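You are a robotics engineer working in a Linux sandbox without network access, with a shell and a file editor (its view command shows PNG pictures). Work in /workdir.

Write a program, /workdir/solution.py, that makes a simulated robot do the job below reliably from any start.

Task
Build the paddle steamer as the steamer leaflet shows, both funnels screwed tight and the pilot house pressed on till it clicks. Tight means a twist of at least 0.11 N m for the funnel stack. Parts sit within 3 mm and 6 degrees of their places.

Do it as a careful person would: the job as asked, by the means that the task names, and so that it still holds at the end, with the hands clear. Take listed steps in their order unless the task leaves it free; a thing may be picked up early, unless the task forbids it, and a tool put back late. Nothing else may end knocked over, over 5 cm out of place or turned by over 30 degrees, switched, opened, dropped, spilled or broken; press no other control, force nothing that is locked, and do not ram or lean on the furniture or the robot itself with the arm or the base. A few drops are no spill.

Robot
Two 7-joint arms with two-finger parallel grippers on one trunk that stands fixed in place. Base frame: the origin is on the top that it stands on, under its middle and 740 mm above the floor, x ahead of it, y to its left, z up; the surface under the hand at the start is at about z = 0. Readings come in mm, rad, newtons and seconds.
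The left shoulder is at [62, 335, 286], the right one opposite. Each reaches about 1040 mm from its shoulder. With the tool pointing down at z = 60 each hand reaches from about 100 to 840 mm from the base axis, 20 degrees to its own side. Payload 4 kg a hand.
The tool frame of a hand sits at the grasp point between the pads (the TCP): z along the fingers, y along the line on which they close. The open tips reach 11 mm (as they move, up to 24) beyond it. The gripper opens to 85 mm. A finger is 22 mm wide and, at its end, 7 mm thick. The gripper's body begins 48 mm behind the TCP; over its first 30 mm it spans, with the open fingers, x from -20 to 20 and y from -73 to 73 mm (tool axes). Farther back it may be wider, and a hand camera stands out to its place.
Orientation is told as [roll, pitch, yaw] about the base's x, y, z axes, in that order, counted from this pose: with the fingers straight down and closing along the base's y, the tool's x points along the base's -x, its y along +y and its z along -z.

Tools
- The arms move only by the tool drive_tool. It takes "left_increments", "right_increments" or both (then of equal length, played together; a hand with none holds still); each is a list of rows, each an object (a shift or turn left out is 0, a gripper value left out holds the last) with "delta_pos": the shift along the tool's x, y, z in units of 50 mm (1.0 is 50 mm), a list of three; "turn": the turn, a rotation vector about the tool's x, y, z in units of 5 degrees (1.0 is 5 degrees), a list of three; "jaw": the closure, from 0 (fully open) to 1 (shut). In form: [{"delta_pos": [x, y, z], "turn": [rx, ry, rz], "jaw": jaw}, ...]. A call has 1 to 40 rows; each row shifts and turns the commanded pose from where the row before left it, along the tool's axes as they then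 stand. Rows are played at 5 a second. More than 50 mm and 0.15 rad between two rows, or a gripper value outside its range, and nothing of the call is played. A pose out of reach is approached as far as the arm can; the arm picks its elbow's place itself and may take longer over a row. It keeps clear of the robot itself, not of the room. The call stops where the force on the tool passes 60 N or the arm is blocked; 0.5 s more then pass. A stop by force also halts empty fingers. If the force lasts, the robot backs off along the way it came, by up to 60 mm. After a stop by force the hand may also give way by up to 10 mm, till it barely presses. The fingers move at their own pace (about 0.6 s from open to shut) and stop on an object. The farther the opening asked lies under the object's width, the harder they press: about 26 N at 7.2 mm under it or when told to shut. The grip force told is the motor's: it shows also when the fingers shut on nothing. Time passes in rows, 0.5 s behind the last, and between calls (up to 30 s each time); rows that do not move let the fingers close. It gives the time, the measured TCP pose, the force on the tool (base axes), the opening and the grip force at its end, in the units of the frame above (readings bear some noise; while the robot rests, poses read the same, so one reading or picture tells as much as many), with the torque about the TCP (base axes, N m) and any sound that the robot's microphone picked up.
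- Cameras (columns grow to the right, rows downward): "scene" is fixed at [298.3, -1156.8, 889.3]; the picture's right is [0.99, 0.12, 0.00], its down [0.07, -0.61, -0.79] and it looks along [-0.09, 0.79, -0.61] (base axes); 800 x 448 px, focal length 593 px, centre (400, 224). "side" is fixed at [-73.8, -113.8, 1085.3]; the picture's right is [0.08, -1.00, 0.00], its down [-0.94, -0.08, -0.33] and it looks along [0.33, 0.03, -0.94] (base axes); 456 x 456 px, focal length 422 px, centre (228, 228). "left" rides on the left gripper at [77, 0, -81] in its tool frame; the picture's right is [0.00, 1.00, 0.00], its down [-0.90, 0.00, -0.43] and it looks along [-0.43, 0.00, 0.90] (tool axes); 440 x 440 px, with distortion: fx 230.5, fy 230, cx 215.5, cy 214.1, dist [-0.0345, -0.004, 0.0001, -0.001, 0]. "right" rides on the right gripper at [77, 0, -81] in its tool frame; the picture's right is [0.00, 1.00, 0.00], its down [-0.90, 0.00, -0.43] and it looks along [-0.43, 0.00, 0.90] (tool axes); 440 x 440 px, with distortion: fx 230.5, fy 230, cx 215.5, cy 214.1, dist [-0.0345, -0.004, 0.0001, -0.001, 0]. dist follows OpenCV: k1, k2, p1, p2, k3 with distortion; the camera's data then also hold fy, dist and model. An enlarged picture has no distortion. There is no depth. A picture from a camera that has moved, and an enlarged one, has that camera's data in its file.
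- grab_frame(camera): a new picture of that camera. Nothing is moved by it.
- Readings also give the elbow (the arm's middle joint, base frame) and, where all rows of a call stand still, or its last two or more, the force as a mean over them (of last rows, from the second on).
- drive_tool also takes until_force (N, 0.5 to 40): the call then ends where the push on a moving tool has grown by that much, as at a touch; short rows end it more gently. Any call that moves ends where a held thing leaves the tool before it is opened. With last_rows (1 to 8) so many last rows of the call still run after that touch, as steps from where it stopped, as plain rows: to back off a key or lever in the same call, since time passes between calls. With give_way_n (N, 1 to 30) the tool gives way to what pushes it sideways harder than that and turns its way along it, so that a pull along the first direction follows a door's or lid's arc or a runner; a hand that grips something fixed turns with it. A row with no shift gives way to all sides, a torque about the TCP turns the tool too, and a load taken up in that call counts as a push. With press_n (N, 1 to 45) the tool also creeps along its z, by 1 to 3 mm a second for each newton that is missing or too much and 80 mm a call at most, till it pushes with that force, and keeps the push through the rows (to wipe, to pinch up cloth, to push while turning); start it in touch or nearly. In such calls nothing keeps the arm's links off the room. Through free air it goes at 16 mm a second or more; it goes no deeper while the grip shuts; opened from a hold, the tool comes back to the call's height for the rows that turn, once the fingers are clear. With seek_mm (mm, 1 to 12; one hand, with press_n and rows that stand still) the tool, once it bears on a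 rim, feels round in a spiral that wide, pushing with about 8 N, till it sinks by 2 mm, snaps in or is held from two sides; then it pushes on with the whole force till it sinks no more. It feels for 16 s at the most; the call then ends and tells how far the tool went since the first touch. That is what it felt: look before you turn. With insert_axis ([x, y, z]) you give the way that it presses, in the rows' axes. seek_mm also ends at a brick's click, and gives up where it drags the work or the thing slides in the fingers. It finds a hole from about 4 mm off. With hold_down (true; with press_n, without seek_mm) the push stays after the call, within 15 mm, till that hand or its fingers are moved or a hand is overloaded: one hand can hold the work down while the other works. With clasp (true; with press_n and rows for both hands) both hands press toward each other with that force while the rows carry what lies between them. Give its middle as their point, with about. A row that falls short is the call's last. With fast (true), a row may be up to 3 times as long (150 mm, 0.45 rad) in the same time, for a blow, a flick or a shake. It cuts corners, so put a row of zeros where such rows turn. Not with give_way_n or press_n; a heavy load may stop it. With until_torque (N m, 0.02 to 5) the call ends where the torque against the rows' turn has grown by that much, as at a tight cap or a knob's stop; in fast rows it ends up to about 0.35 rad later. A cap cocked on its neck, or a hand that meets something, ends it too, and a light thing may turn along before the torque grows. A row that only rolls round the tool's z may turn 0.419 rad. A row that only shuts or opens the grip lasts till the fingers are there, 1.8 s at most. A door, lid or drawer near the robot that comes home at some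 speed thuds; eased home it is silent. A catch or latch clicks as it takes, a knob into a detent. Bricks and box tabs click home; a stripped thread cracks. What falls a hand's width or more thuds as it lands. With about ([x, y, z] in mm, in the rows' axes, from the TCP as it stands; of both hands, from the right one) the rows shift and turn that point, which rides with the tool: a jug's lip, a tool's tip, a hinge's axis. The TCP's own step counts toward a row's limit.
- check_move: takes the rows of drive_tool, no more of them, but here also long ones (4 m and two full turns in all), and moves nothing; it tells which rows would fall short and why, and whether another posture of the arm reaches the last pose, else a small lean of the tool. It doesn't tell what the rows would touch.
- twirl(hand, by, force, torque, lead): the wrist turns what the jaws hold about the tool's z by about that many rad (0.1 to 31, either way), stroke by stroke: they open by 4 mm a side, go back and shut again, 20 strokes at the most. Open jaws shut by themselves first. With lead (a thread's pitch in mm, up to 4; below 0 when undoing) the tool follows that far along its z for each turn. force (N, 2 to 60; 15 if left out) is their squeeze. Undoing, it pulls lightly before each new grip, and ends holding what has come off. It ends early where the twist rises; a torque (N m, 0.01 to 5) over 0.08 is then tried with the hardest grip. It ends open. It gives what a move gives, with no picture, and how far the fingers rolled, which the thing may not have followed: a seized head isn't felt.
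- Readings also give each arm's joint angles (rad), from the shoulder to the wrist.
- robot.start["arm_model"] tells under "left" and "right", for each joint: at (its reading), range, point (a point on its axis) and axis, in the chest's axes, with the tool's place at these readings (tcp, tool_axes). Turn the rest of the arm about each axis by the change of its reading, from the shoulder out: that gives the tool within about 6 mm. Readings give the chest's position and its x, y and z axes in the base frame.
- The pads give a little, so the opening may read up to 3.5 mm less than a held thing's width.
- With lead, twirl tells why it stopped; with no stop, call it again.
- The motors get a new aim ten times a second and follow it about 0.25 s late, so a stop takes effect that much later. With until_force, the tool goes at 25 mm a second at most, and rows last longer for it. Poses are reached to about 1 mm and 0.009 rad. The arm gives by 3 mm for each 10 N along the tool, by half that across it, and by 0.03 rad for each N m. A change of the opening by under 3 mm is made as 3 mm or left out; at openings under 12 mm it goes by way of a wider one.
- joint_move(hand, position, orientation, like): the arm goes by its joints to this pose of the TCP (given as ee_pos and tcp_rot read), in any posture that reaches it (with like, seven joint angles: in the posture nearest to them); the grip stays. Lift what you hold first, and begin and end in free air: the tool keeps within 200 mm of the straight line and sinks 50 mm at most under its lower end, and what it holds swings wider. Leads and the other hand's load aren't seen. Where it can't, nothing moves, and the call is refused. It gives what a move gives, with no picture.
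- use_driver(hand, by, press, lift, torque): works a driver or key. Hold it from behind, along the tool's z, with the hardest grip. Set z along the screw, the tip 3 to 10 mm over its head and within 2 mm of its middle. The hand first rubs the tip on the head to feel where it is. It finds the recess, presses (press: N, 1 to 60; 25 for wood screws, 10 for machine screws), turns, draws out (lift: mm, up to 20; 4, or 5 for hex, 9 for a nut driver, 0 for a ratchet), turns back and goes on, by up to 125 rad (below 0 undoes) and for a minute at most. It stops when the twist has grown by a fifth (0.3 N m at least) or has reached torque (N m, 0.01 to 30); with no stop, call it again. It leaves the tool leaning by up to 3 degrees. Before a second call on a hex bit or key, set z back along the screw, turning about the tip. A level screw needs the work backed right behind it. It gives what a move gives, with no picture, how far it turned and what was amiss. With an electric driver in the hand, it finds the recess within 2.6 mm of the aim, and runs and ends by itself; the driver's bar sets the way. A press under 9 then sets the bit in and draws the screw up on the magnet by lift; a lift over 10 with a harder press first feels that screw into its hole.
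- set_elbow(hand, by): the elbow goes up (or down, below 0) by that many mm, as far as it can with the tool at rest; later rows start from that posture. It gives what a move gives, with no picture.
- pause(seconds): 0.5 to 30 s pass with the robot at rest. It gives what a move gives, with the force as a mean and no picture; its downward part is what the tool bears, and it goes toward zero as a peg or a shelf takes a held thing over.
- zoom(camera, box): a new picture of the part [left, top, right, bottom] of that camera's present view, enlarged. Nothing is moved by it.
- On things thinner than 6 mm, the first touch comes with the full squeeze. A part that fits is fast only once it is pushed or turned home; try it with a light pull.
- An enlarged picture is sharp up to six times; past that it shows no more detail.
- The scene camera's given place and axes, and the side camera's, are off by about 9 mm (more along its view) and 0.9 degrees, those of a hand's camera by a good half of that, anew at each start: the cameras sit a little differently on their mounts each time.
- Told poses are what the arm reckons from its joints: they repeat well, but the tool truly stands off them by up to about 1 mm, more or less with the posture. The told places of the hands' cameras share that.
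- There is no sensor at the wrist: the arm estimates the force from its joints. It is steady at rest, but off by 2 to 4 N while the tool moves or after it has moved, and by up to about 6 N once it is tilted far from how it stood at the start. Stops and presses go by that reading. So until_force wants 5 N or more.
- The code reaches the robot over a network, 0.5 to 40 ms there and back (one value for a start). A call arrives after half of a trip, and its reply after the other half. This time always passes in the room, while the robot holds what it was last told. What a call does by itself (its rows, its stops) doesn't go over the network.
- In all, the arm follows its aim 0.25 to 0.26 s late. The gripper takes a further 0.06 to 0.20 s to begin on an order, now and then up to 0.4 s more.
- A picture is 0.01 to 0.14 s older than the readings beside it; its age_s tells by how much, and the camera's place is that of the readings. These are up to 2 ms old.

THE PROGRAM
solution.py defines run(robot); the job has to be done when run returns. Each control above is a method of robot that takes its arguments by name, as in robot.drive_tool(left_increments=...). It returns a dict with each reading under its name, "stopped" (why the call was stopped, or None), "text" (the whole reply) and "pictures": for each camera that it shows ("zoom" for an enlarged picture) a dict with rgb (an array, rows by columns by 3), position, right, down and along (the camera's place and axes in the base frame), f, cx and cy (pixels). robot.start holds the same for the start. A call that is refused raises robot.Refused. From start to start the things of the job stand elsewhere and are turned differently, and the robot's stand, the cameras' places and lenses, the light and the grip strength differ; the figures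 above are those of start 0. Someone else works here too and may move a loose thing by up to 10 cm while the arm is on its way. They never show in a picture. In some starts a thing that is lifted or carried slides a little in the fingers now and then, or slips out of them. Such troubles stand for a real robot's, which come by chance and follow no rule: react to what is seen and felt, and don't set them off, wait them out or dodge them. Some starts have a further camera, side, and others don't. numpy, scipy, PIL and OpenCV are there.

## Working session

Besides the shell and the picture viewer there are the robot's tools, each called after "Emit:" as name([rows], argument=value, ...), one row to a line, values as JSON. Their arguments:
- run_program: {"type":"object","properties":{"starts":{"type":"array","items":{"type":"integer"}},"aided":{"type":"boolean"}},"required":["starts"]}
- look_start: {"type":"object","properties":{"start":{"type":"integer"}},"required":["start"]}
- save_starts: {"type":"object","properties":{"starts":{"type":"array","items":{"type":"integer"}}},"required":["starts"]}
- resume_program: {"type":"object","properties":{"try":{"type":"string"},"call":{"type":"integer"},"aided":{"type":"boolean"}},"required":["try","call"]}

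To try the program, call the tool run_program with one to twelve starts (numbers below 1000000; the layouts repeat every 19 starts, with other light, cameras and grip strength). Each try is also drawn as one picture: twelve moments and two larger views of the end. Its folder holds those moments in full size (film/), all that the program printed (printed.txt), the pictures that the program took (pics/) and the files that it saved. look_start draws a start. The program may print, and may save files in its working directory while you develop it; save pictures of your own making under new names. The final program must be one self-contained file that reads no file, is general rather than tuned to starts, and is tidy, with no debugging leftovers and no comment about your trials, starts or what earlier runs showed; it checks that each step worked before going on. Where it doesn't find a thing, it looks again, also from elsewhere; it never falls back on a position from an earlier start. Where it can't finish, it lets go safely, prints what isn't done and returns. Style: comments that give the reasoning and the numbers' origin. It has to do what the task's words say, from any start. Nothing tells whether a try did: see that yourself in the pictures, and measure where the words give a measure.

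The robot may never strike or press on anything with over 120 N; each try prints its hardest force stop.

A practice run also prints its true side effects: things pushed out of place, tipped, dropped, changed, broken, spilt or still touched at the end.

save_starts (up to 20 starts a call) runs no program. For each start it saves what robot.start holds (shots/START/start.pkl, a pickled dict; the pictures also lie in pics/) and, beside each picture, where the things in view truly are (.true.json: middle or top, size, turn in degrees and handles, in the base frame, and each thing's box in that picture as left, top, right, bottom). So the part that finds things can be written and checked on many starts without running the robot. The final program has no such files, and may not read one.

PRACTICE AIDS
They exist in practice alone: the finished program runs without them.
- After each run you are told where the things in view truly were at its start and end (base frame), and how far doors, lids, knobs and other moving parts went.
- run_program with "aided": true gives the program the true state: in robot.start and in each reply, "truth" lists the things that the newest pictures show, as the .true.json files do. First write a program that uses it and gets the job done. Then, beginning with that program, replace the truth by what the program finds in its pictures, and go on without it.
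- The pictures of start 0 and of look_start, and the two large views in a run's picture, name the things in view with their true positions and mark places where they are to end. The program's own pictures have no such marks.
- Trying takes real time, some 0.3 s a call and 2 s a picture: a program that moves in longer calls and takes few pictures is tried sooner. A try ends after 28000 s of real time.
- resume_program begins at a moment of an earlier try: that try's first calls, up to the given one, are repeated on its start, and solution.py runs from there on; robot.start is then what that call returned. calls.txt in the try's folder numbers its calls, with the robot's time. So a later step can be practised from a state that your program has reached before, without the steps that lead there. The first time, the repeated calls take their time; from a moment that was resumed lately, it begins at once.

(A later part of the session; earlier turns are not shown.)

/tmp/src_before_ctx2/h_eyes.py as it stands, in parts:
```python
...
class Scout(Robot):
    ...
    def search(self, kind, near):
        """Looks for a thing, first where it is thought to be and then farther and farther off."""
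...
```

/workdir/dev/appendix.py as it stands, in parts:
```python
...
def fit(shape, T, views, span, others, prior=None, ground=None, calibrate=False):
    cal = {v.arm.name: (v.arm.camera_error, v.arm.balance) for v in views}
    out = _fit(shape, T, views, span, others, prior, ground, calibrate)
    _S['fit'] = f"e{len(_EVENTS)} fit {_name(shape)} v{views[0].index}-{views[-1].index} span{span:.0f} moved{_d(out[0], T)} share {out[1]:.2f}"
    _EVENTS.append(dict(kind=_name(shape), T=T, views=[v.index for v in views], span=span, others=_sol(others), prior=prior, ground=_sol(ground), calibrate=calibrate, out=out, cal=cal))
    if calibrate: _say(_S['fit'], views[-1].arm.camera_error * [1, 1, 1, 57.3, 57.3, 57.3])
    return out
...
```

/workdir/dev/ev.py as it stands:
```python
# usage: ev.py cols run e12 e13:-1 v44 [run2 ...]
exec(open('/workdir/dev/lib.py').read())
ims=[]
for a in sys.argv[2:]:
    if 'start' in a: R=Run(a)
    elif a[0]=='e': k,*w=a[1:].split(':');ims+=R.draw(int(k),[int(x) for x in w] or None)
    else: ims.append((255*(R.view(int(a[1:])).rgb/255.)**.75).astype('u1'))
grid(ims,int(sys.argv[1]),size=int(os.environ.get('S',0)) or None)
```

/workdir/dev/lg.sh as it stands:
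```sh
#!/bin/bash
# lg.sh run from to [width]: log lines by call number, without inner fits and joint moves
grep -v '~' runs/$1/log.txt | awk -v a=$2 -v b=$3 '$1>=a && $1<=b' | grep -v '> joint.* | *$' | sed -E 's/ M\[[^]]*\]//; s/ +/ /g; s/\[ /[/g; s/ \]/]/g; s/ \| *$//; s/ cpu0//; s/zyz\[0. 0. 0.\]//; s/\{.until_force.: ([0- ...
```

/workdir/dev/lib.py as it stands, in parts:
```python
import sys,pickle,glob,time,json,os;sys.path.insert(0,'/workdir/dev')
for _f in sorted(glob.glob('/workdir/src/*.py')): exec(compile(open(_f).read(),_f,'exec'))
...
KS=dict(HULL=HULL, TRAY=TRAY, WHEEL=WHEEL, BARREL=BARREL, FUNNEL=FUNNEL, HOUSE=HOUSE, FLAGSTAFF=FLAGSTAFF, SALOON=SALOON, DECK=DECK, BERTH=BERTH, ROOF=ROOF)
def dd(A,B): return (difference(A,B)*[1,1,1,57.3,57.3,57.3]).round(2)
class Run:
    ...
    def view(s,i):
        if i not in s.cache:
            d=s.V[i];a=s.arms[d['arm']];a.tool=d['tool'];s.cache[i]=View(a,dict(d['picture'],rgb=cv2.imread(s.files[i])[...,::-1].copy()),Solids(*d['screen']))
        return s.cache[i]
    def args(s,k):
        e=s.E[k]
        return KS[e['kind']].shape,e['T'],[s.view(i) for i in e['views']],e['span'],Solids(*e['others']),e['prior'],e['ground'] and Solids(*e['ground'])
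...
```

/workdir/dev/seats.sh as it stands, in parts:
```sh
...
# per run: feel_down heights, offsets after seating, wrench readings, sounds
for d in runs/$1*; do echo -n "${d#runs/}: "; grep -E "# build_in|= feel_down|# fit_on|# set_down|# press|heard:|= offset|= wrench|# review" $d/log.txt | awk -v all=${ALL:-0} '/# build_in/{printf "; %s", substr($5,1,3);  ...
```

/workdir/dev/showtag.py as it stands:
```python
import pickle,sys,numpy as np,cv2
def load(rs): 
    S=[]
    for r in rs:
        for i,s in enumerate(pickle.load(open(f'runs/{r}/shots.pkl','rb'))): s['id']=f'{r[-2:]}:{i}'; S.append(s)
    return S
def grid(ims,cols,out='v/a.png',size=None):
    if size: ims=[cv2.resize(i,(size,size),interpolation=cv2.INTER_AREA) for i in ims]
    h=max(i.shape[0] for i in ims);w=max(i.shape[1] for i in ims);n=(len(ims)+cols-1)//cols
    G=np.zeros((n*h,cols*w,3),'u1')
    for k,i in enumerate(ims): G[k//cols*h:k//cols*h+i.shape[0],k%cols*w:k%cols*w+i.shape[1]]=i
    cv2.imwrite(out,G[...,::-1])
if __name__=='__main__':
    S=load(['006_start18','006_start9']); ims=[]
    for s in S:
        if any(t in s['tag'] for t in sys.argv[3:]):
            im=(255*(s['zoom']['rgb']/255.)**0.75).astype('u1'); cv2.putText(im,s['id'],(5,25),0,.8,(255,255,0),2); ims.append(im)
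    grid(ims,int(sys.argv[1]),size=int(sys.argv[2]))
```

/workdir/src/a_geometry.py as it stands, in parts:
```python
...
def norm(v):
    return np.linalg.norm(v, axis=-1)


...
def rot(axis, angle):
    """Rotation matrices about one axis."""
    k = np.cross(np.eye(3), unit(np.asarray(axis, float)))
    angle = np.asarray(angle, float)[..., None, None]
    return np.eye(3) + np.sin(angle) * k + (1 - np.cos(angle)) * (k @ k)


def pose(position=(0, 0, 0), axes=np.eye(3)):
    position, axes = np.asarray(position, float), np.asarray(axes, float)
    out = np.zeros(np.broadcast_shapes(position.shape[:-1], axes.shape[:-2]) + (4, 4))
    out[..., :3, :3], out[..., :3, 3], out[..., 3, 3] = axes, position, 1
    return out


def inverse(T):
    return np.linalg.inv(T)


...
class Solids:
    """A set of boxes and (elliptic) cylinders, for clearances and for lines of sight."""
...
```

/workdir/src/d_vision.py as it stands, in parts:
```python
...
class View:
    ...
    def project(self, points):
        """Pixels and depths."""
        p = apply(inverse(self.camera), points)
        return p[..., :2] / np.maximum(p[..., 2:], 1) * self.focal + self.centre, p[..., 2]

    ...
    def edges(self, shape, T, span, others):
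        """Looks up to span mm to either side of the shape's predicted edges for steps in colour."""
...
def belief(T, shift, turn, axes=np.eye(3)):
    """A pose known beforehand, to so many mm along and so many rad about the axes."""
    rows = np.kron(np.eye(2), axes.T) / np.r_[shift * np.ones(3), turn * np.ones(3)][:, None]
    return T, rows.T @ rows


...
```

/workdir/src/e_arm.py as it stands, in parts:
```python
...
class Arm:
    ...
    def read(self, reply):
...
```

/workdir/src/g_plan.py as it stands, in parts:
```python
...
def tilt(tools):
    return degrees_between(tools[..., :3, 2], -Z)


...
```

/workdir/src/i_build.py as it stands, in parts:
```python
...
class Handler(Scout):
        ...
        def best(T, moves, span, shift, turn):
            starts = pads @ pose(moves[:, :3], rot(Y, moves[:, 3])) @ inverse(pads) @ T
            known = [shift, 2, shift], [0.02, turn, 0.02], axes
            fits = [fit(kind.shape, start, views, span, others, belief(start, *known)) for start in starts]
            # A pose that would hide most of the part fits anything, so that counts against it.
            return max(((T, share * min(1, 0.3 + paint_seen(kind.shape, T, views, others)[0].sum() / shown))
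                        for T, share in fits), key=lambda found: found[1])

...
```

```bash
cd /workdir && grep -hE " grip (FLAGSTAFF|BARREL)" runs/021_start{60,66,69,73,59,58}/log.txt | sed -E 's/ +/ /g' | cut -c1-120 | grep -E "FLAG|-22"; cat > dev/gv.py <<'E'
# gv.py cols run e..: grip checks: the first start (yellow) and the best result (cyan)
import sys; sys.path.insert(0,'/workdir/dev')
from lib import *
import re
ims=[]
for a in sys.argv[2:]:
    if 'start' in a: R=Run(a); log=open(R.dir+'/log.txt').read(); continue
    k=int(a); n=int(re.search(rf'e{k}\+(\d+) grip',log)[1]); es=R.E[k:k+n+1]; best=max(es,key=lambda e:e['out'][1]); sh=KS[es[0]['kind']].shape
    for i in es[0]['views']:
        v=R.view(i); im=(255*(v.rgb/255.)**.7).astype('u1'); z=max(1,round(440/len(im))); im=cv2.resize(im,None,fx=z,fy=z,interpolation=2)
        for T,c in ((es[0]['out'][0],(255,255,0)),(best['out'][0],(0,255,255))):
            m=v.edges(sh,T,1,Solids())
            if m is not None:
                for u in v.project(m[0])[0]: cv2.circle(im,tuple(int(x) for x in ((u+.5)*z-.5)*16),18,c,-1,cv2.LINE_AA,4)
        cv2.putText(im,f"{R.n} e{k} {es[0]['out'][1]:.2f} {best['out'][1]:.2f}",(4,20),0,.7,(255,255,0),2); ims.append(im)
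grid(ims,int(sys.argv[1]),size=int(os.environ.get('S',0)) or 330)
E
```

```text
 497 921.8 e1414+9 grip FLAGSTAFF change [-2.66 2.66 7.98 -2.44 4.18 -1.31] share 0.58 best 0.75
 509 942.9 e1426+9 grip FLAGSTAFF change [-0.64 -4.22 -5.65 2.37 -2.7 0.49] share 0.59 best 0.71
 513 950.6 e1439+9 grip FLAGSTAFF change [ 0.09 0.05 -0.57 -0.8 -1.42 0.32] share 0.67 best 0.73
 518 956.5 e1452+9 grip FLAGSTAFF change [ 6.25 0.28 -18.12 -2.79 12.43 0.68] share 0.61 best 0.80
 109 191.1 e681+9 grip BARREL change [ 12.45 -0.4 -22.25 1.5 -22.21 0.64] share 0.54 best 0.73
 516 918.4 e1541+9 grip FLAGSTAFF change [ 6.47 0.55 -9.41 0.31 5.14 -0.09] share 0.85 best 0.97
 525 963.4 e1341+2 grip FLAGSTAFF change [-0.09 -0.3 -0.02 1.78 -0.28 0. ] share 0.96 best 0.96
 534 978.1 e1346+9 grip FLAGSTAFF change [-0.62 0.46 -0.16 -1.56 0.74 0.01] share 0.88 best 0.92
 538 985.5 e1359+9 grip FLAGSTAFF change [-0.08 -0.27 0.07 0.03 0.02 -0. ] share 0.82 best 0.82
 544 992.7 e1369+9 grip FLAGSTAFF change [ 0.03 0.55 -0.38 1.15 -0.14 -0.01] share 0.82 best 0.88
 563 1018.9 e1409+9 grip FLAGSTAFF change [ 0.29 -1.04 0.01 0.55 -0.11 -0. ] share 0.61 best 0.94
 571 1027.4 e1421+9 grip FLAGSTAFF change [-0.36 0.14 0. -1.15 -0.14 -0. ] share 0.90 best 0.90
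 575 1034.8 e1434+9 grip FLAGSTAFF change [ 0.02 0.22 -0.41 1.91 0.67 -0. ] share 0.76 best 0.90
 581 1041.9 e1444+9 grip FLAGSTAFF change [ 0.15 -0.91 0.19 1.19 -0.06 -0.01] share 0.91 best 0.91
 598 1061.6 e1484+9 grip FLAGSTAFF change [ 0.64 -0.34 -0.01 2.12 -0.11 0.01] share 0.92 best 0.93
 607 1070.3 e1496+2 grip FLAGSTAFF change [-0.53 0.93 0.18 -2.54 2.07 0.07] share 0.98 best 0.98
 612 1077.6 e1502+2 grip FLAGSTAFF change [-0.12 0. 0.4 -0.15 1.53 -0. ] share 0.92 best 0.92
 619 1084.7 e1505+9 grip FLAGSTAFF change [-0.65 -0.42 -0.09 1.8 -1.25 -0.09] share 0.85 best 0.86
 637 1105.5 e1545+9 grip FLAGSTAFF change [ 0.49 -0.87 -0.26 1.8 -0.15 -0. ] share 0.92 best 0.92
 646 1115.1 e1557+2 grip FLAGSTAFF change [-0.58 0.75 0.21 -2.07 1.72 0.05] share 0.94 best 0.98
 651 1123.2 e1563+9 grip FLAGSTAFF change [ 0.05 0.41 0.65 -0.16 1.3 -0. ] share 0.91 best 0.95
 658 1130.6 e1573+9 grip FLAGSTAFF change [ 4.1 0.86 -9.73 0.56 -14.46 0.17] share 0.78 best 0.89
 489 911.5 e1857+2 grip FLAGSTAFF change [-0.31 -0.39 0.29 0.27 0.03 0.01] share 0.98 best 0.98
 498 924.0 e1862+9 grip FLAGSTAFF change [-0.01 -0.8 0.23 -0.03 -0.36 1.72] share 0.80 best 0.80
 502 931.4 e1875+9 grip FLAGSTAFF change [ 1.62 -1.44 -3.07 2.19 -0.55 -4.37] share 0.69 best 0.79
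 510 942.5 e1888+9 grip FLAGSTAFF change [ 3.09 2.55 -1.96 -4.43 1.05 5.59] share 0.69 best 0.82
 518 949.2 e1900+9 grip FLAGSTAFF change [-1.16 1.95 -1.01 -2.68 1.21 3.38] share 0.66 best 0.81
 523 957.0 e1913+9 grip FLAGSTAFF change [ 0.58 -0.15 -0.54 0.27 0.04 4.21] share 0.74 best 0.85
 532 970.5 e1926+9 grip FLAGSTAFF change [-5.67 -2.68 4.54 4.77 3.03 -6.77] share 0.77 best 0.98
 548 991.9 e1990+2 grip FLAGSTAFF change [-0.21 -0.07 -0.06 1.04 0.07 1.08] share 0.93 best 0.97
 556 999.3 e1995+2 grip FLAGSTAFF change [-0.13 -0.24 0.08 0.14 0.06 0.15] share 0.93 best 0.93
 560 1006.3 e2001+9 grip FLAGSTAFF change [ 0.32 0.26 0.28 -0.08 -0.03 -0.05] share 0.89 best 0.89
 565 1012.3 e2014+2 grip FLAGSTAFF change [-0.63 0.01 -0.43 0.01 0.1 0.1 ] share 0.95 best 0.95
 531 969.1 e1459+2 grip FLAGSTAFF change [-0.01 -0.39 -0.29 0.64 0.59 0. ] share 0.94 best 0.95
 540 985.2 e1464+9 grip FLAGSTAFF change [ 0.28 0.93 0.56 -0.94 0.85 0.02] share 0.89 best 0.94
 545 994.4 e1477+2 grip FLAGSTAFF change [-0.54 -0.05 0.46 0.18 -0.13 -0. ] share 0.95 best 0.95
 551 999.3 e1480+9 grip FLAGSTAFF change [-0.06 -0.54 -0.32 0.93 -1.27 -0.02] share 0.89 best 0.95
 569 1019.5 e1520+2 grip FLAGSTAFF change [ 0.17 -0.33 0.05 0.74 -0.69 -0. ] share 0.92 best 0.92
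 578 1027.9 e1525+2 grip FLAGSTAFF change [-0.24 0.56 -0.4 -1.65 0.55 -0.01] share 0.93 best 0.93
 583 1035.2 e1531+2 grip FLAGSTAFF change [ 0.03 -0.79 0.09 1.43 -0.3 0.01] share 0.97 best 0.97
 590 1041.8 e1534+2 grip FLAGSTAFF change [0.03 0.23 0.03 0.11 0.35 0.01] share 0.99 best 0.99
```

```bash
cd /workdir && python3 dev/gv.py 4 021_start60 1414 1426 1452 021_start66 681 021_start69 1541 021_start73 1409 1573 021_start59 1857 1875 1888 1926 021_start58 1459
```

```text
(no output)
```

View /workdir/v/a.png

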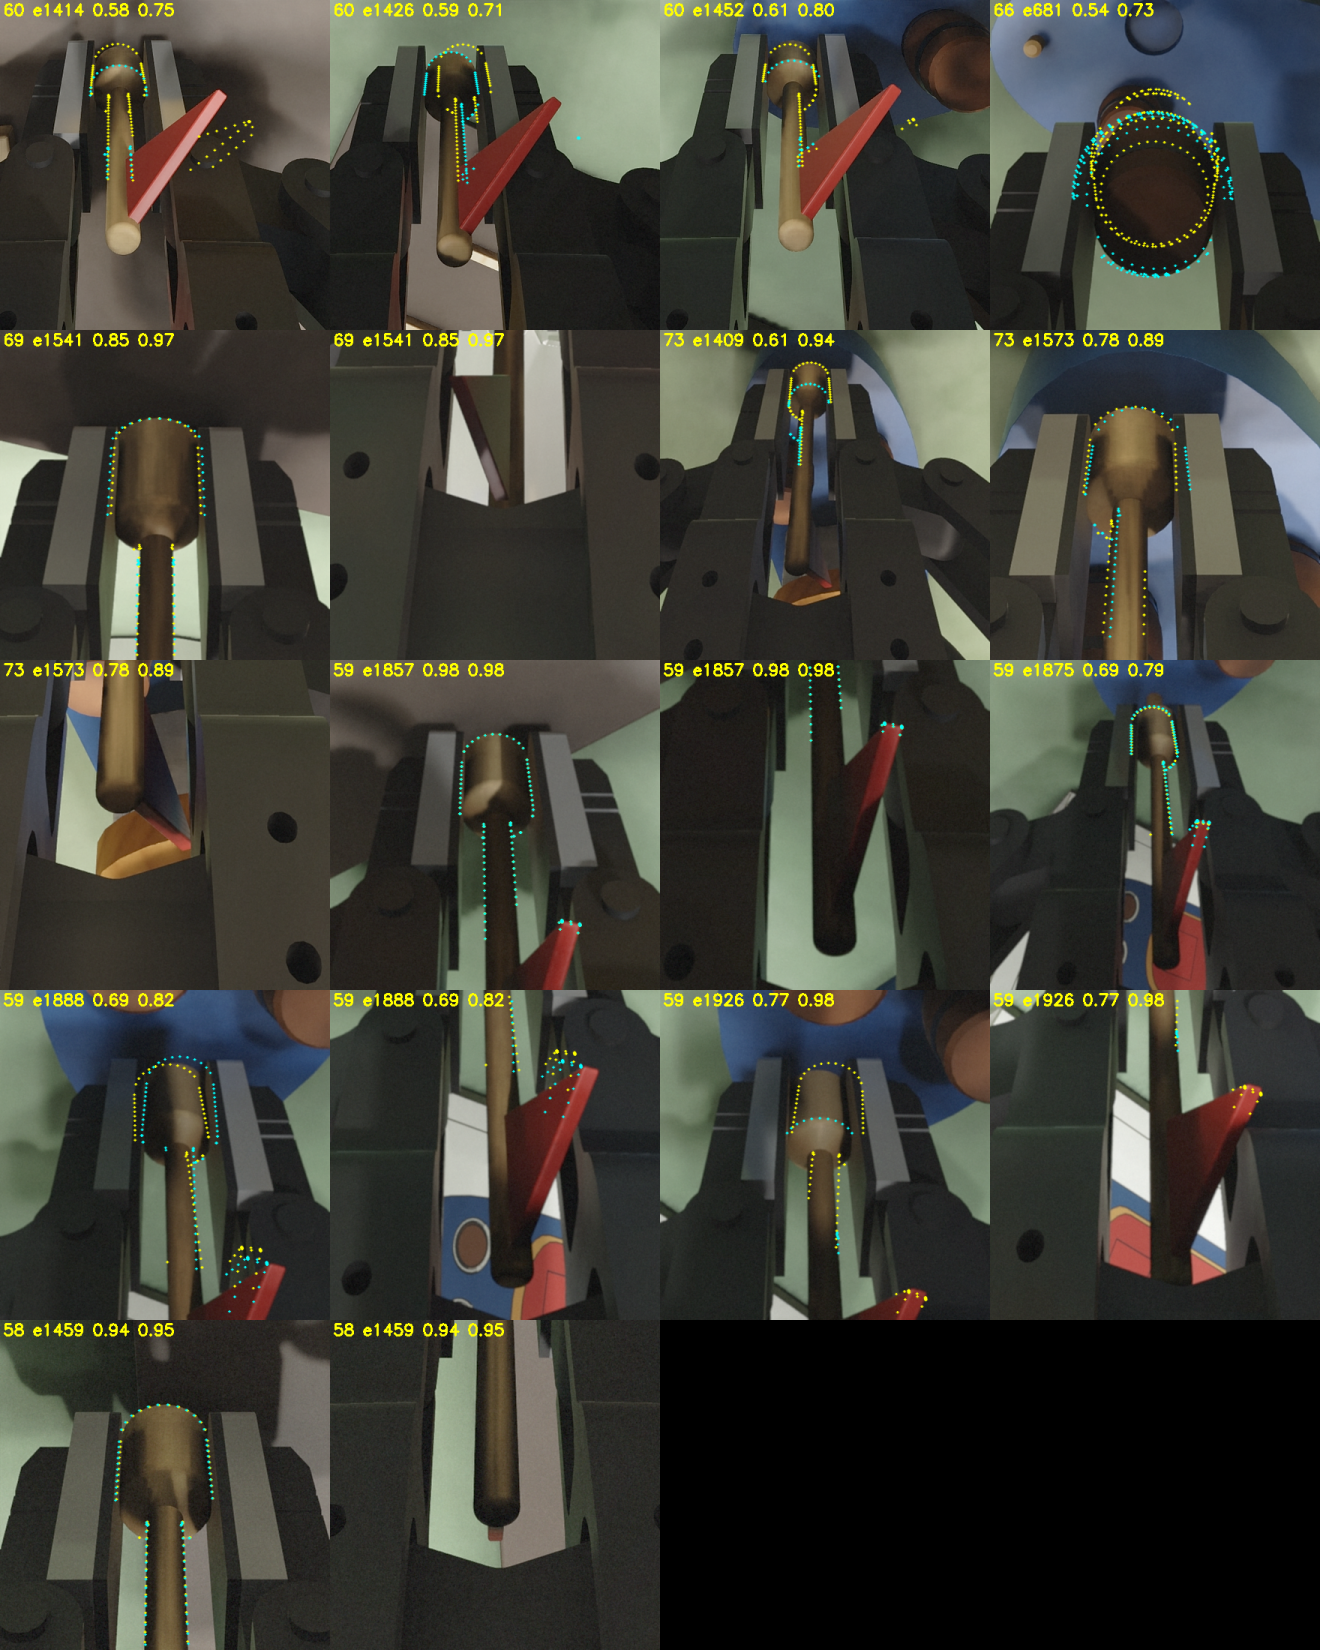

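```bash
cd /workdir && cat > /tmp/a.py <<'E'
import sys; sys.path.insert(0,'/workdir/dev')
from lib import *
import re
for d in sorted(glob.glob('/workdir/runs/0[12][0-9]_*')):
    if d[14:17]<'019': continue
    log=open(d+'/log.txt').read(); R=None; last=''
    for line in log.split('\n'):
        if '> ' in line or '= feel' in line: last=line
        m=re.search(r'e(\d+)\+(\d+) grip (\w+) change \[(.*?)\] share (\S+) best (\S+)',line)
        if not m: continue
        c=np.array(m[4].split(),float)
        if m[3]!='FLAGSTAFF' and (norm(c[[0,2]])>2.5 or abs(c[4])>3):
            R=R or Run(os.path.basename(d)); e=R.E[int(m[1])]; tool=R.V[e['views'][0]]['tool']; es=R.E[int(m[1]):int(m[1])+int(m[2])+1]
            b=max(es,key=lambda e:e['out'][1]); pad=tool@[0,0,14,1]; mv=(b['out'][0]@inverse(e['T'])@pad-pad)[:3]
            print(d[14:],m[1],m[3],'tool',mv@tool[:3,:3],'dz %.1f'%mv[2],'turn',c[3:].round(),m[5],m[6],'tilt %.0f'%tilt(tool),'after',last.split()[3][:9])
E
python3 /tmp/a.py | sed -E 's/ +/ /g'
```

```text
019_start1 722 WHEEL tool [1.74 0.62 4.93] dz -4.9 turn [ 1. -14. -0.] 0.32 0.88 tilt 20 after joint
019_start13 513 BARREL tool [ 0.11 -0.28 -0.84] dz 0.8 turn [ 0. -4. 0.] 0.82 0.93 tilt 30 after drive
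019_start13 534 BARREL tool [-0.37 -0.45 -5.19] dz 4.0 turn [0. 1. 0.] 0.65 0.74 tilt 36 after feel_down
019_start13 883 SALOON tool [2.78 1.51 2.4 ] dz -3.0 turn [ 0. 4. -0.] 0.55 0.95 tilt 15 after joint
019_start13 921 DECK tool [-0.89 -0.33 6.05] dz -6.1 turn [ 0. 0. -0.] 0.88 0.95 tilt 15 after joint
019_start13 975 BERTH tool [-3.28 -1.31 2.65] dz -3.9 turn [-1. -1. -0.] 0.63 0.97 tilt 29 after joint
019_start6 667 WHEEL tool [2.44 1.85 0.79] dz -0.3 turn [ 0. -0. 0.] 0.45 0.88 tilt 15 after joint
019_start7 495 BARREL tool [ 2.38 0.96 -7.53] dz 7.7 turn [-1. -7. -1.] 0.45 0.85 tilt 30 after joint
019_start7 521 BARREL tool [-2.26 -0.26 3.06] dz -3.8 turn [-2. 27. -0.] 0.55 0.91 tilt 37 after feel_down
020_start12 814 WHEEL tool [-1.13 0.8 6.36] dz -6.4 turn [ 0. 0. -0.] 0.48 0.96 tilt 0 after joint
020_start12 1271 FUNNEL tool [-2.43 -2.24 -1.73] dz 2.7 turn [-0. 2. 0.] 0.29 0.87 tilt 31 after joint
020_start14 1162 ROOF tool [-0.03 -0.32 2.55] dz -2.5 turn [ 0. -5. -0.] 0.92 0.93 tilt 0 after joint
020_start8 751 SALOON tool [ 0.17 -2.4 -0.27] dz 0.3 turn [ 0. -4. 0.] 1.00 1.00 tilt 30 after joint
020_start8 833 BERTH tool [1.15 0.75 3.5 ] dz -3.7 turn [0. 0. 0.] 0.96 0.96 tilt 15 after joint
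021_start57 1732 FUNNEL tool [2.69 0.06 0.73] dz -0.7 turn [-0. -0. -0.] 0.44 0.86 tilt 0 after joint
021_start58 1106 BERTH tool [-1.45 -1.14 1.83] dz -0.9 turn [-0. 11. -0.] 0.37 0.97 tilt 30 after joint
021_start58 1578 HOUSE tool [-0.13 0.96 4.82] dz -4.8 turn [-0. -1. -0.] 0.80 0.95 tilt 2 after joint
021_start59 1426 SALOON tool [1.64 1.36 2.91] dz -1.7 turn [ 0. -4. 0.] 0.50 0.99 tilt 30 after joint
021_start59 2042 HOUSE tool [-1.69 0.22 6.93] dz -6.9 turn [1. 0. 0.] 0.47 0.73 tilt 2 after joint
021_start60 738 BARREL tool [ 2.32 0.24 -1.99] dz 2.0 turn [0. 4. 0.] 0.81 0.82 tilt 1 after feel_down
021_start61 584 BARREL tool [ 0.66 1.49 -1.14] dz 1.3 turn [-1. -4. -0.] 0.86 0.95 tilt 30 after drive
021_start61 656 BARREL tool [-0.56 0.44 0.29] dz -0.5 turn [-0. -5. -0.] 0.88 0.89 tilt 30 after drive
021_start61 667 BARREL tool [-0.38 1.06 -1.51] dz 1.0 turn [-0. 4. -0.] 0.95 0.96 tilt 34 after joint
021_start66 681 BARREL tool [ 15.25 -0.19 -21.6 ] dz 24.8 turn [ 2. -22. 1.] 0.54 0.73 tilt 15 after joint
021_start69 761 BARREL tool [ 1. -0.17 -4.93] dz 4.7 turn [ 1. -0. 0.] 0.73 0.81 tilt 33 after feel_down
021_start69 1386 FUNNEL tool [-0.62 -2.21 -0.92] dz -0.0 turn [ 0. 3. -0.] 0.98 0.98 tilt 58 after drive
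021_start72 985 DECK tool [ 2.78 1.06 -0.45] dz 0.4 turn [-0. -0. 0.] 0.99 0.99 tilt 0 after joint
021_start73 821 WHEEL tool [-1.7 -1.88 -3.91] dz 3.3 turn [-0. 1. 0.] 0.30 0.87 tilt 16 after joint
021_start75 984 WHEEL tool [-0.57 -0.58 -5.37] dz 4.4 turn [ 1. -2. 1.] 0.78 0.95 tilt 34 after joint
021_start75 1052 SALOON tool [ 0.53 -0.35 10.41] dz -10.2 turn [0. 2. 0.] 0.14 0.94 tilt 15 after joint
021_start75 1449 FUNNEL tool [-0.9 0.71 0.15] dz -0.1 turn [ 1. -5. 0.] 0.77 0.94 tilt 2 after joint
```

```bash
cd /workdir && grep -n "build_in HOUSE" runs/021_start59/log.txt; bash dev/lg.sh 021_start59 596 625 190 | grep -v "fit HULL" | head -34; timeout 200 python3 dev/why.py 021_start61 4 FLAGSTAFF; timeout 200 python3 dev/why.py 021_start67 1 FLAGSTAFF
```

```text
1853: 572 1015.4 # build_in HOUSE [44.  0. 96.] zyz[0. 0. 0.]
 596 1053.1 > drive r 13 u12 [313.9 140. 164.] tilt2 gap30.0/30 F[-1. -0.2 -0.2] err[0.46 0.35 -0.66]
 597 1053.1 e2056+9 grip HOUSE change [-0.3 -0.02 -0.05 0.37 0.01 0.14] share 0.68 best 0.69
 600 1053.1 e2069 fit ROOF v297-306 span3 moved[0.5 -0.06 0.8 -0.04 -0.08 -0.22] share 0.97 merit 1.46 7:0.99
 601 1055.7 > drive r 2 u12 [314.1 140. 161.2] tilt2 gap30.0/30 F[-0.9 1.1 0.2] err[0.44 -0. -0.48]
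 601 1055.7 # feel_down right [313.7 140. 149.7] zyz[-129. 177.9 32.2] 9
 602 1059.4 > drive r 15 u8 [314.2 140.5 153.6] tilt2 gap30.0/30 F[-1.1 0.9 0.4] err[0.54 0.5 5.92] STOP stopped in row 15 (right hand): the force on the tool changed by as much as was asked
 603 1061.2 > drive r 7 u8 [312.7 140.3 153.7] tilt2 gap30.0/30 F[-0.9 1.1 1.] err[-0.96 0.3 6.1] STOP stopped in row 6 (right hand): the force on the tool changed by as much as was asked; t
 603 1061.2 = feel_down 4.02
 604 1061.2 e2070+9 grip HOUSE change [-0.06 -0.07 0.25 0.12 0.12 0.] share 0.70 best 0.70
 604 1061.2 # let_go right
 605 1062.7 > drive r 1 [312.8 140.3 153.7] tilt2 gap46.1/0 F[-0.7 1.2 0.4] err[0.1 0. 0.] | heard: thud
 605 1062.7 # look_over right HOUSE@[310. 138. 116.]
 607 1063.8 > drive r 3 [313.8 139.7 199.5] tilt2 gap46.1/0 F[-1.5 0.6 0.3] err[1.1 -0.6 0.14]
 610 1063.8 e2082 fit HOUSE v308-311 span3 moved[2.56 -3.69 0.04 7.05 0.26 0.4] share 0.14 merit 0.00 3:0.00 7:0.96 10:0.07
 610 1063.8 e2083 fit HOUSE v308-311 span2 moved[-0.83 -1.21 -1.88 0.33 0.17 -0.86] share 0.07 merit 0.00 3:0.00 7:0.95 10:0.11
 610 1063.8 # regain HOUSE@[310. 138. 115.]
 613 1070.6 > drive l 1 [303.4 329.1 758.4] tilt60 gap85.0/0 F[1.5 0.4 -0.1] err[0.42 0.25 0.16]
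 617 1075.7 e2114 find HOUSE [425.8 106.7 14.3] [431.5 120.6 13.5] zyz[-112.2 87.1 179.9] merit=1.22
 617 1075.7 # offset HOUSE@[426. 107. 14.] [44. 0. 96.] 
 617 1075.7 = offset 122.77 -82.23 88.67 32.46
 617 1075.7 # offset HOUSE@[426. 107. 14.] [44. 0. 96.] 
 617 1075.7 = offset 122.77 -82.23 88.67 32.46
 617 1075.7 # plan HOUSE@[426. 107. 14.] [44. 0. 96.] 
 617 1075.7 = plan plan HOUSE left cost 9.8 w30 tip[0. 0. 18.] tilt45 [340. 0. 0.] zyz[60. 0. 0.] cpu1
 617 1075.7 # pick_up plan HOUSE left cost 9.8 w30 tip[0. 0. 18.] tilt45 [340. 0. 0.] zyz[60. 0. 0.]
 617 1075.7 # reach plan HOUSE left cost 9.8 w30 tip[0. 0. 18.] tilt45 [340. 0. 0.] zyz[60. 0. 0.]
 619 1080.5 e2115 fit HOUSE v314-314 span6 moved[-0.28 0.46 -0.29 -0.04 -0.01 0.08] share 0.82 merit 1.30 3:0.87 7:1.00 10:0.99
 619 1080.5 e2116 fit HOUSE v314-314 span6 moved[-0.26 0.31 -0.45 -0.57 -0.01 -0.06] share 0.84 merit 1.31 3:0.80 7:1.00 10:0.99
 619 1080.5 e2117 fit HOUSE v314-314 span2 moved[-1.49 0.01 -0.29 -0.04 -0.02 -0.] share 0.82 merit 1.30 3:0.88 7:1.00 10:0.99
 619 1080.5 e2118 fit HOUSE v314-314 span2 moved[-1.48 -0.13 0.33 0.57 -0.36 -0.12] share 0.84 merit 1.31 3:0.80 7:1.00 10:0.99
 619 1080.5 e2119 fit HOUSE v314-314 span2 moved[-0.11 1.19 -0.11 0.04 -0.05 -0.01] share 0.81 merit 1.26 3:0.81 7:0.92 10:0.99
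 619 1080.5 e2120 fit HOUSE v314-314 span2 moved[0. 1.34 0.57 0.8 -0.47 -0.1] share 0.85 merit 1.31 3:0.80 7:1.00 10:0.99
 619 1080.5 e2121 fit HOUSE v314-314 span2 moved[1.5 0. -0.28 -0.04 -0.01 0.] share 0.82 merit 1.30 3:0.88 7:1.00 10:0.99
 619 1080.5 e2122 fit HOUSE v314-314 span2 moved[1.5 -0.14 0.4 0.66 -0.41 -0.09] share 0.85 merit 1.32 3:0.80 7:1.00 10:0.99
hull [303.6  99.   54.2] tilt 0.1 yaw 27.0 ; board [ 334.9 -193.5    9. ] tilt 0.0 yaw -93.0 ; board [299.3 471.7   9. ] tilt 0.0 yaw -86.0 ; pilot house [413.5 -87.4  24.1] tilt 0.0 yaw 53.0 ; flagstaff [ 310.1 -321.6   11. ] tilt 84.2 yaw 18.0 ; 
left 462 posture 240 high 458 room 14 best room 3.5 posture&high 240 best room then 2.9 all 10 tilts [10. 20. 40.]
right 462 posture 240 high 458 room 14 best room 3.5 posture&high 240 best room then 3.5 all 4 tilts [10.]
hull [259.   74.5  54.3] tilt 0.2 yaw 13.0 ; board [ 316.6 -277.9    9. ] tilt 0.0 yaw -89.0 ; board [336.7 375.6   9. ] tilt 0.0 yaw -94.0 ; pilot house [ 360.5 -178.8   22.3] tilt 0.1 yaw -30.0 ; flagstaff [ 492.  -253.7   10.6] tilt 71.4 yaw 149.0 ; 
left 640 posture 234 high 538 room 0 best room 0.6 posture&high 234 best room then 0.6 all 0 tilts []
right 640 posture 234 high 538 room 0 best room 0.6 posture&high 234 best room then 0.6 all 0 tilts []
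```

```bash
cd /workdir && S=400 python3 dev/gv.py 3 021_start59 2042 2056 2070 021_start58 1578 021_start69 761 021_start75 984; grep -E "grip HOUSE|= plan plan HOUSE" runs/021_start59/log.txt | cut -c1-150 | head -3; grep -E "FLAGSTAFF" runs/021_start58/log.txt | grep -v '~' | cut -c1-170 | sed -n '1,4p;12,30p' | grep -vE "merit 0.00|span2"
```

```text
 572 1015.4  = plan plan HOUSE right cost 5.8 w30 tip[ 0. -0. 22.] tilt0 direct cpu1
 584 1038.2   e2037+2 grip HOUSE change [0.26 0.16 0.25 0.1  0.97 0.14] share 0.92 best 0.92
 592 1048.6   e2042+9 grip HOUSE change [-1.56 -0.07  6.93  0.53  0.24  0.32] share 0.47 best 0.73
  57   85.4 e624 find FLAGSTAFF [ 373.7 -162.7   44.1] [ 382.  -163.6    9.1] zyz[-15.7   0.1   9.9] merit=1.31
 517  945.9 # build_in FLAGSTAFF [144.   0.  24.] zyz[0. 0. 0.]
 517  945.9  # offset FLAGSTAFF@[ 374. -163.   44.] [144.   0.  24.] zyz[0. 0. 0.]
 517  945.9  # offset FLAGSTAFF@[ 374. -163.   44.] [144.   0.  24.] zyz[0. 0. 0.]
 525  962.2    e1441 fit FLAGSTAFF v247-248 span4 moved[-0.08  0.06 -0.21  0.06 -0.02 -0.07] share 0.98 merit 1.45 4:0.94 7:0.98
 528  966.8    e1450 fit FLAGSTAFF v247-250 span4 moved[-0.13 -0.12 -0.41  0.06 -0.02 -0.01] share 0.98 merit 1.43 4:0.89 7:0.99
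 531  969.1   e1459+2 grip FLAGSTAFF change [-0.01 -0.39 -0.29  0.64  0.59  0.  ] share 0.94 best 0.95
 540  985.2   e1464+9 grip FLAGSTAFF change [ 0.28  0.93  0.56 -0.94  0.85  0.02] share 0.89 best 0.94
 545  994.4   e1477+2 grip FLAGSTAFF change [-0.54 -0.05  0.46  0.18 -0.13 -0.  ] share 0.95 best 0.95
 551  999.3   e1480+9 grip FLAGSTAFF change [-0.06 -0.54 -0.32  0.93 -1.27 -0.02] share 0.89 best 0.95
 552 1000.8  # look_over right FLAGSTAFF@[143.  31.  58.]
 558 1002.9   e1492 fit FLAGSTAFF v265-269 span3 moved[-1.79  0.98  1.17  0.24  1.78 12.13] share 0.99 merit 1.41 4:0.84 7:0.78
 558 1002.9  # offset FLAGSTAFF@[141.  33.  58.] [144.   0.  24.] zyz[0. 0. 0.]
 558 1002.9  # offset FLAGSTAFF@[141.  33.  58.] [144.   0.  24.] zyz[0. 0. 0.]
```

View /workdir/v/a.png

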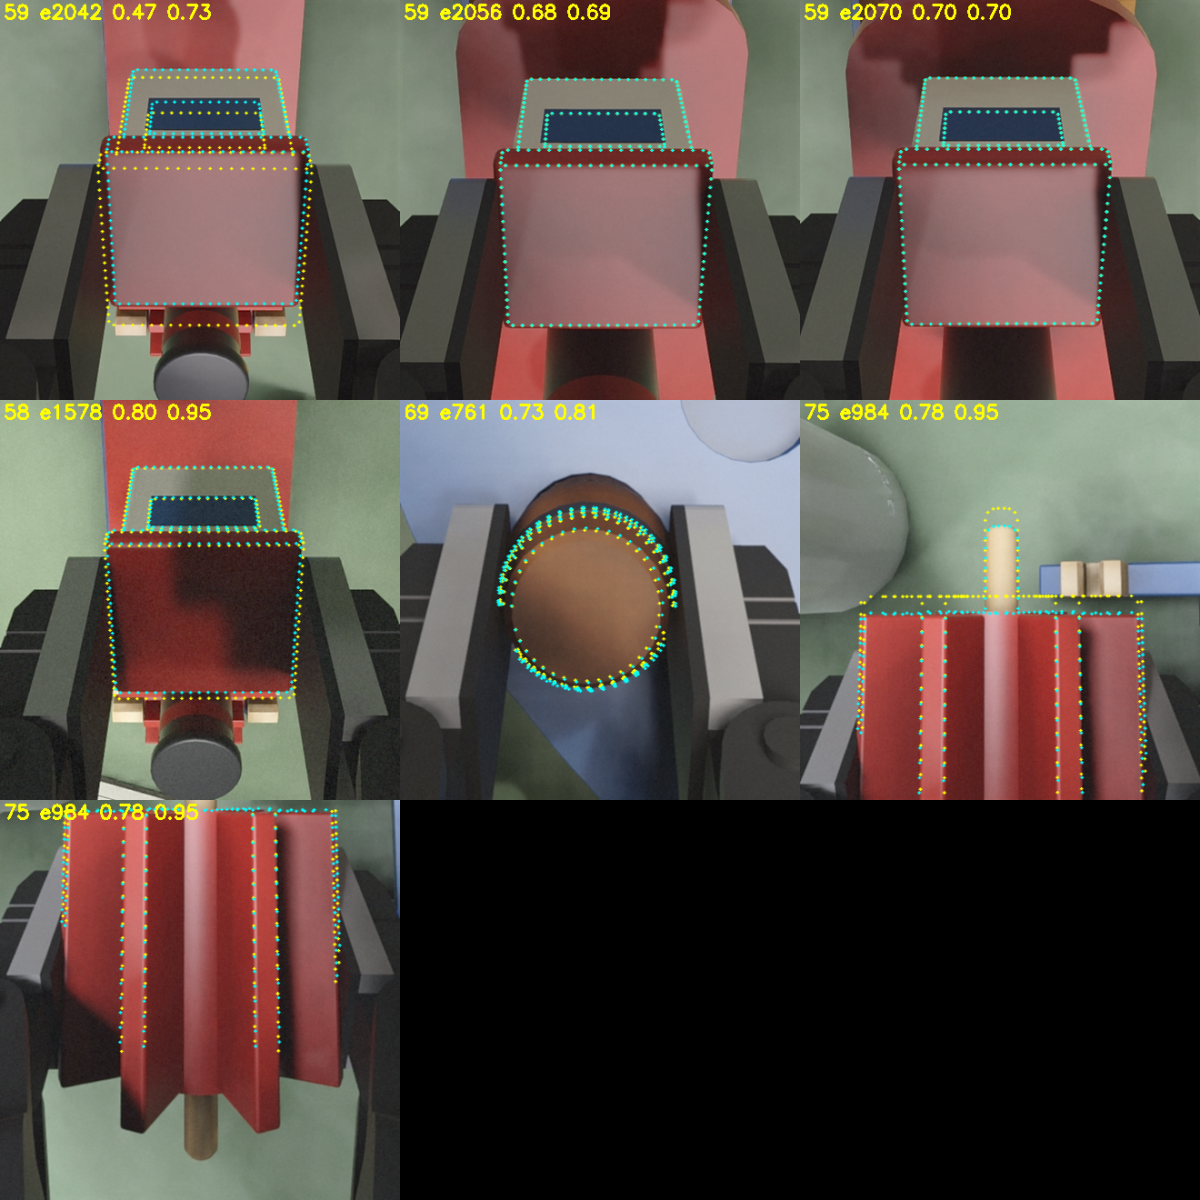

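```bash
cd /workdir && grep -h "seek_mm" runs/0[12]*/log.txt | sed -E 's/ +/ /g; s/\{.*\}//; s/M\[[^]]*\]//; s/\] tilt.*err/] err/' | cut -c1-330 | tail -9; cat > /tmp/a.py <<'E'
import sys; sys.path.insert(0,'/workdir/dev')
from lib import *
import re
S={}
for d in sorted(glob.glob('/workdir/runs/02[01]_*')):
    for m in re.finditer(r'grip (\w+) change \[(.*?)\] share (\S+) best (\S+)',open(d+'/log.txt').read()): S.setdefault(m[1],[]).append(float(m[4]))
for k,v in S.items(): print(k,len(v),np.percentile(v,[0,5,15,50]).round(2))
R=Run('021_start59'); e=R.E[2042]; sh,T,views,span,others,prior,_=R.args(2042); tool=views[0].tool; pads=tool@pose(14*Z); out=[]
t=time.time()
for w in range(-9,10,3):
  for a in (-.3,-.15,0,.15,.3):
    st=pads@pose([.9*w,0,.43*w],rot(Y,a))@inverse(pads)@T
    P,s=fit(sh,st,views,3,others,belief(st,[4,2,4],[.02,.1,.02],tool[:3,:3])); out.append((round(s,2),w,a,dd(inverse(pads)@P@inverse(T)@pads,np.eye(4))))
print(time.time()-t)
for o in sorted(out,key=lambda o:-o[0])[:6]: print(o)
E
python3 /tmp/a.py
```

```text
 87 172.8 > drive l 3  [265.7 49.7 49.8] err[-4.8 2.5 -3.7] | the left tool went since the first touch: [-5.5, 2.4, -3.2]
 417 580.4 > drive l 3  [346.6 171.5 170.8] err[ 5.3 -2.4 -0.4] | the left tool went since the first touch: [5.3, -2.1, -0.4]
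 118 228.1 > drive l 3  [136.9 176. 49.6] err[ 5.1 -1.2 -0.4] | the left tool went since the first touch: [4.9, -1.3, -0.2]
 507 940.9 > drive l 3  [404.2 170. 52.3] err[ -1.4 -1.6 -11.1] STOP stopped in row 3 (left hand): it sank and bears again, or is held from two sides; the commanded pose is now the measured one | the left tool went since the first touch: [-1.5, -1.7, -11.0] / 
 529 969.2 > drive l 3  [402. 169.7 48.8] err[ -3.8 -1.3 -10.5] STOP stopped in row 3 (left hand): it sank and bears again, or is held from two sides; the commanded pose is now the measured one | the left tool went since the first touch: [-3.6, -1.4, -10.4] / 
 245 391.6 > drive l 3  [315.1 103.7 54.5] err[-4.3 3.9 -4.1] | the left tool went since the first touch: [-4.2, 4.0, -4.1]
 85 180.3 > drive l 3  [ 329.2 -135.9 50.3] err[-1.7 5.2 -4.8] | the left tool went since the first touch: [-1.7, 5.2, -5.0]
 544 927.7 > drive r 3  [336.7 181.7 135.8] err[ 0.6 0.5 -8.1] STOP stopped in row 3 (right hand): it sank and bears again, or is held from two sides; the commanded pose is now the measured one | the right tool went since the first touch: [0.3, 0.1, -0.9] / heard: snap / 
 227 418.8 > drive l 3  [151.3 196.1 30. ] err[-2.9 -5.2 -0.4] | the left tool went since the first touch: [-3.0, -5.1, -0.1]
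BARREL 148 [0.7  0.8  0.86 0.92]
WHEEL 71 [0.81 0.82 0.84 0.87]
SALOON 61 [0.91 0.94 0.95 0.98]
DECK 60 [0.92 0.93 0.94 0.97]
BERTH 62 [0.9  0.93 0.95 0.98]
ROOF 63 [0.9  0.93 0.94 0.97]
FUNNEL 229 [0.72 0.8  0.86 0.91]
FLAGSTAFF 65 [0.71 0.76 0.83 0.92]
HOUSE 54 [0.69 0.79 0.86 0.91]
1.1084694862365723
(np.float64(0.82), 3, 0.3, array([-0.12, -0.2 ,  4.55, -0.16, -0.14,  0.  ]))
(np.float64(0.82), 6, 0.3, array([-0.11, -0.2 ,  4.54, -0.16, -0.13,  0.  ]))
(np.float64(0.78), -3, 0.15, array([-1.52,  0.24,  6.65,  0.38,  0.2 ,  0.24]))
(np.float64(0.77), -3, -0.3, array([  1.6 ,  -1.03,   3.51,  -0.16, -28.2 ,  -0.11]))
(np.float64(0.77), 3, -0.15, array([-1.56,  0.24,  6.69,  0.34,  0.13,  0.19]))
(np.float64(0.77), 6, -0.3, array([-1.6 ,  0.24,  6.76,  0.39,  0.14,  0.22]))
```

```bash
cd /workdir && grep -E "find FLAGSTAFF|= plan" runs/021_start67/log.txt | tail -22 | grep -vE "BARREL|SALOON|DECK|BERTH|ROOF|WHEEL|FUNNEL" | cut -c1-150 | head -8; grep -h flagstaff shots/10/pics/000_scene.true.json | head -2; python3 - <<'E'
import json
for n in (9,10):
    d=json.load(open(f'/workdir/shots/{n}/pics/000_scene.true.json'))
    print([t for t in (d if isinstance(d,list) else d.get('things',d)) if 'flag' in t['name']])
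E
k=$(grep -E "find FLAGSTAFF" runs/021_start67/log.txt | sed -n '2p;3p;5p' | awk '{print $3}'); S=440 python3 dev/ev.py 3 021_start67 $k
```

```text
 499  907.2  = plan plan HOUSE right cost 6.4 w30 tip[ 0. -0. 22.] tilt0 [ 360. -180.    9.] zyz[-30.   0.   0.] cpu1
 526  955.2   e1509 find FLAGSTAFF [ 492.2 -260.2    7.8] [ 457.  -252.8    7.8] zyz[ 1.8 90.  90. ] merit=0.82
 531  972.6   e1612 find FLAGSTAFF [ 489.8 -260.2   18.7] [ 457.  -252.1    6.3] zyz[ 0.6 69.3 89.8] merit=1.00
 536  987.5   e1693 find FLAGSTAFF [ 489.8 -260.2    7.5] [ 454.5 -253.1    7.4] zyz[ 2.2 90.  90. ] merit=0.81
 540 1001.8   e1795 find FLAGSTAFF [ 492.2 -256.3   14. ] [ 457.4 -251.8    6.2] zyz[  0.9  66.4 143.5] merit=1.16
 545 1016.3   e1898 find FLAGSTAFF [ 490.5 -256.4   16. ] [ 455.9 -251.1    7.5] zyz[-8.7 90.   0. ] merit=0.82
 549 1033.6   e1934 find FLAGSTAFF [ 492.6 -253.8   12.4] [ 457.2 -251.9    6.2] zyz[  0.7  67.  163.8] merit=1.24
 553 1042.0   e1998 find FLAGSTAFF None
{"time_s": 0.0, "things": [{"name": "steamer hull", "centre": [255.0, 72.0, 54.0], "size": [320.0, 76.0, 108.0], "yaw": 19.0, "tilt": 0, "foot_top_z": [0.0, 108.0], "box": [277, 177, 424, 247]}, {"name": "saloon block", "centre": [214.0, 461.0, 24.0], "size": [140.0, 52.0, 30.0], "yaw": -44.0, "tilt": 0, "foot_top_z": [9.0, 39.0], "box": [316, 115, 366, 146]}, {"name": "promenade deck", "centre": [331.0, 374.0, 21.0], "size": [165.0, 60.0, 8.0], "yaw": -94.0, "tilt": 0, "foot_top_z": [17.0, 25.0], "box": [372, 130, 396, 162]}, {"name": "berth block", "centre": [216.0, -279.0, 22.0], "size": [124.0, 42.0, 26.0], "yaw": -89.0, "tilt": 0, "foot_top_z": [9.0, 35.0], "box": [314, 305, 344, 378]}, {"name": "steamer roof", "centre": [295.0, -398.0, 19.0], "size": [150.0, 56.0, 17.0], "yaw": -97.0, "tilt": 6, "foot_top_z":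 [2.0, 35.0], "box": [358, 358, 404, 445]}, {"name": "paddle wheel", "centre": [452.0, 461.0, 33.0], "size": [48.0, 76.0, 48.0], "yaw": -170.0, "tilt": 0, "foot_top_z": [9.0, 57.0], "box": [417, 115, 437, 137]}, {"name": "toy barrel", "centre": [247.0, 332.0, 24.0], "size": [22.0, 22.0, 30.0], "yaw": 68.0, "tilt": 0, "foot_top_z": [9.0, 39.0], "box": [348, 146, 357, 159]}, {"name": "toy barrel", "centre": [386.0, 249.0, 24.0], "size": [22.0, 22.0, 30.0], "yaw": -23.0, "tilt": 0, "foot_top_z": [9.0, 39.0], "box": [405, 161, 414, 175]}, {"name": "toy flagstaff", "centre": [491.0, -260.0, 17.0], "size": [31.0, 14.0, 70.0], "yaw": 100.0, "tilt": 67, "foot_top_z": [-8.0, 42.0], "box": [474, 313, 516, 332]}, {"name": "funnel stack", "centre": [415.0, -41.0, 12.0], "size": [26.0, 26.0, 53.0], "yaw": 79.0, "tilt": 87, "foot_top_z": [-7.0, 30.0], "box": [421, 238, 450, 255]}, {"name": "funnel stack", "centre": [213.0, -172.0, 21.0], "size": [26.0, 26.0, 53.0], "yaw": -11.0, "tilt": 87, "foot_top_z": [2.0, 39.0], "box": [318, 279, 342, 306]}, {"name": "pilot house", "centre": [451.0, -208.0, 24.0], "size": [30.0, 30.0, 30.0], "yaw": -29.0, "tilt": 0, "foot_top_z": [9.0, 39.0], "box": [458, 287, 480, 314]}, {"name": "tower leaflet", "centre": [604.0, -175.0, 133.0], "size": [420.0, 193.0, 265.0], "yaw": -90.0, "tilt": 0, "foot_top_z": [0.0, 265.0], "box": [474, 111, 686, 397]}, {"name": "steamer leaflet", "centre": [604.0, 285.0, 133.0], "size": [420.0, 193.0, 265.0], "yaw": -90.0, "tilt": 0, "foot_top_z": [0.0, 265.0], "box": [445, 36, 562, 216]}, {"name": "fittings board", "centre": [316.0, -278.0, 9.0], "size": [260.0, 280.0, 17.0], "yaw": -89.0, "tilt": 0, "foot_top_z": [0.0, 17.0], "box": [299, 283, 496, 424]}, {"name": "deck board", "centre": [336.0, 376.0, 9.0], "size": [260.0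, 280.0, 17.0], "yaw": -94.0, "tilt": 0, "foot_top_z": [0.0, 17.0], "box": [328, 127, 442, 178]}]}
[{'name': 'toy flagstaff', 'centre': [254.0, 6.0, 5.0], 'size': [31.0, 14.0, 70.0], 'yaw': 168.0, 'tilt': 95, 'foot_top_z': [-7.0, 16.0], 'box': [411, 280, 433, 304]}]
[{'name': 'toy flagstaff', 'centre': [491.0, -260.0, 17.0], 'size': [31.0, 14.0, 70.0], 'yaw': 100.0, 'tilt': 67, 'foot_top_z': [-8.0, 42.0], 'box': [474, 313, 516, 332]}]
```

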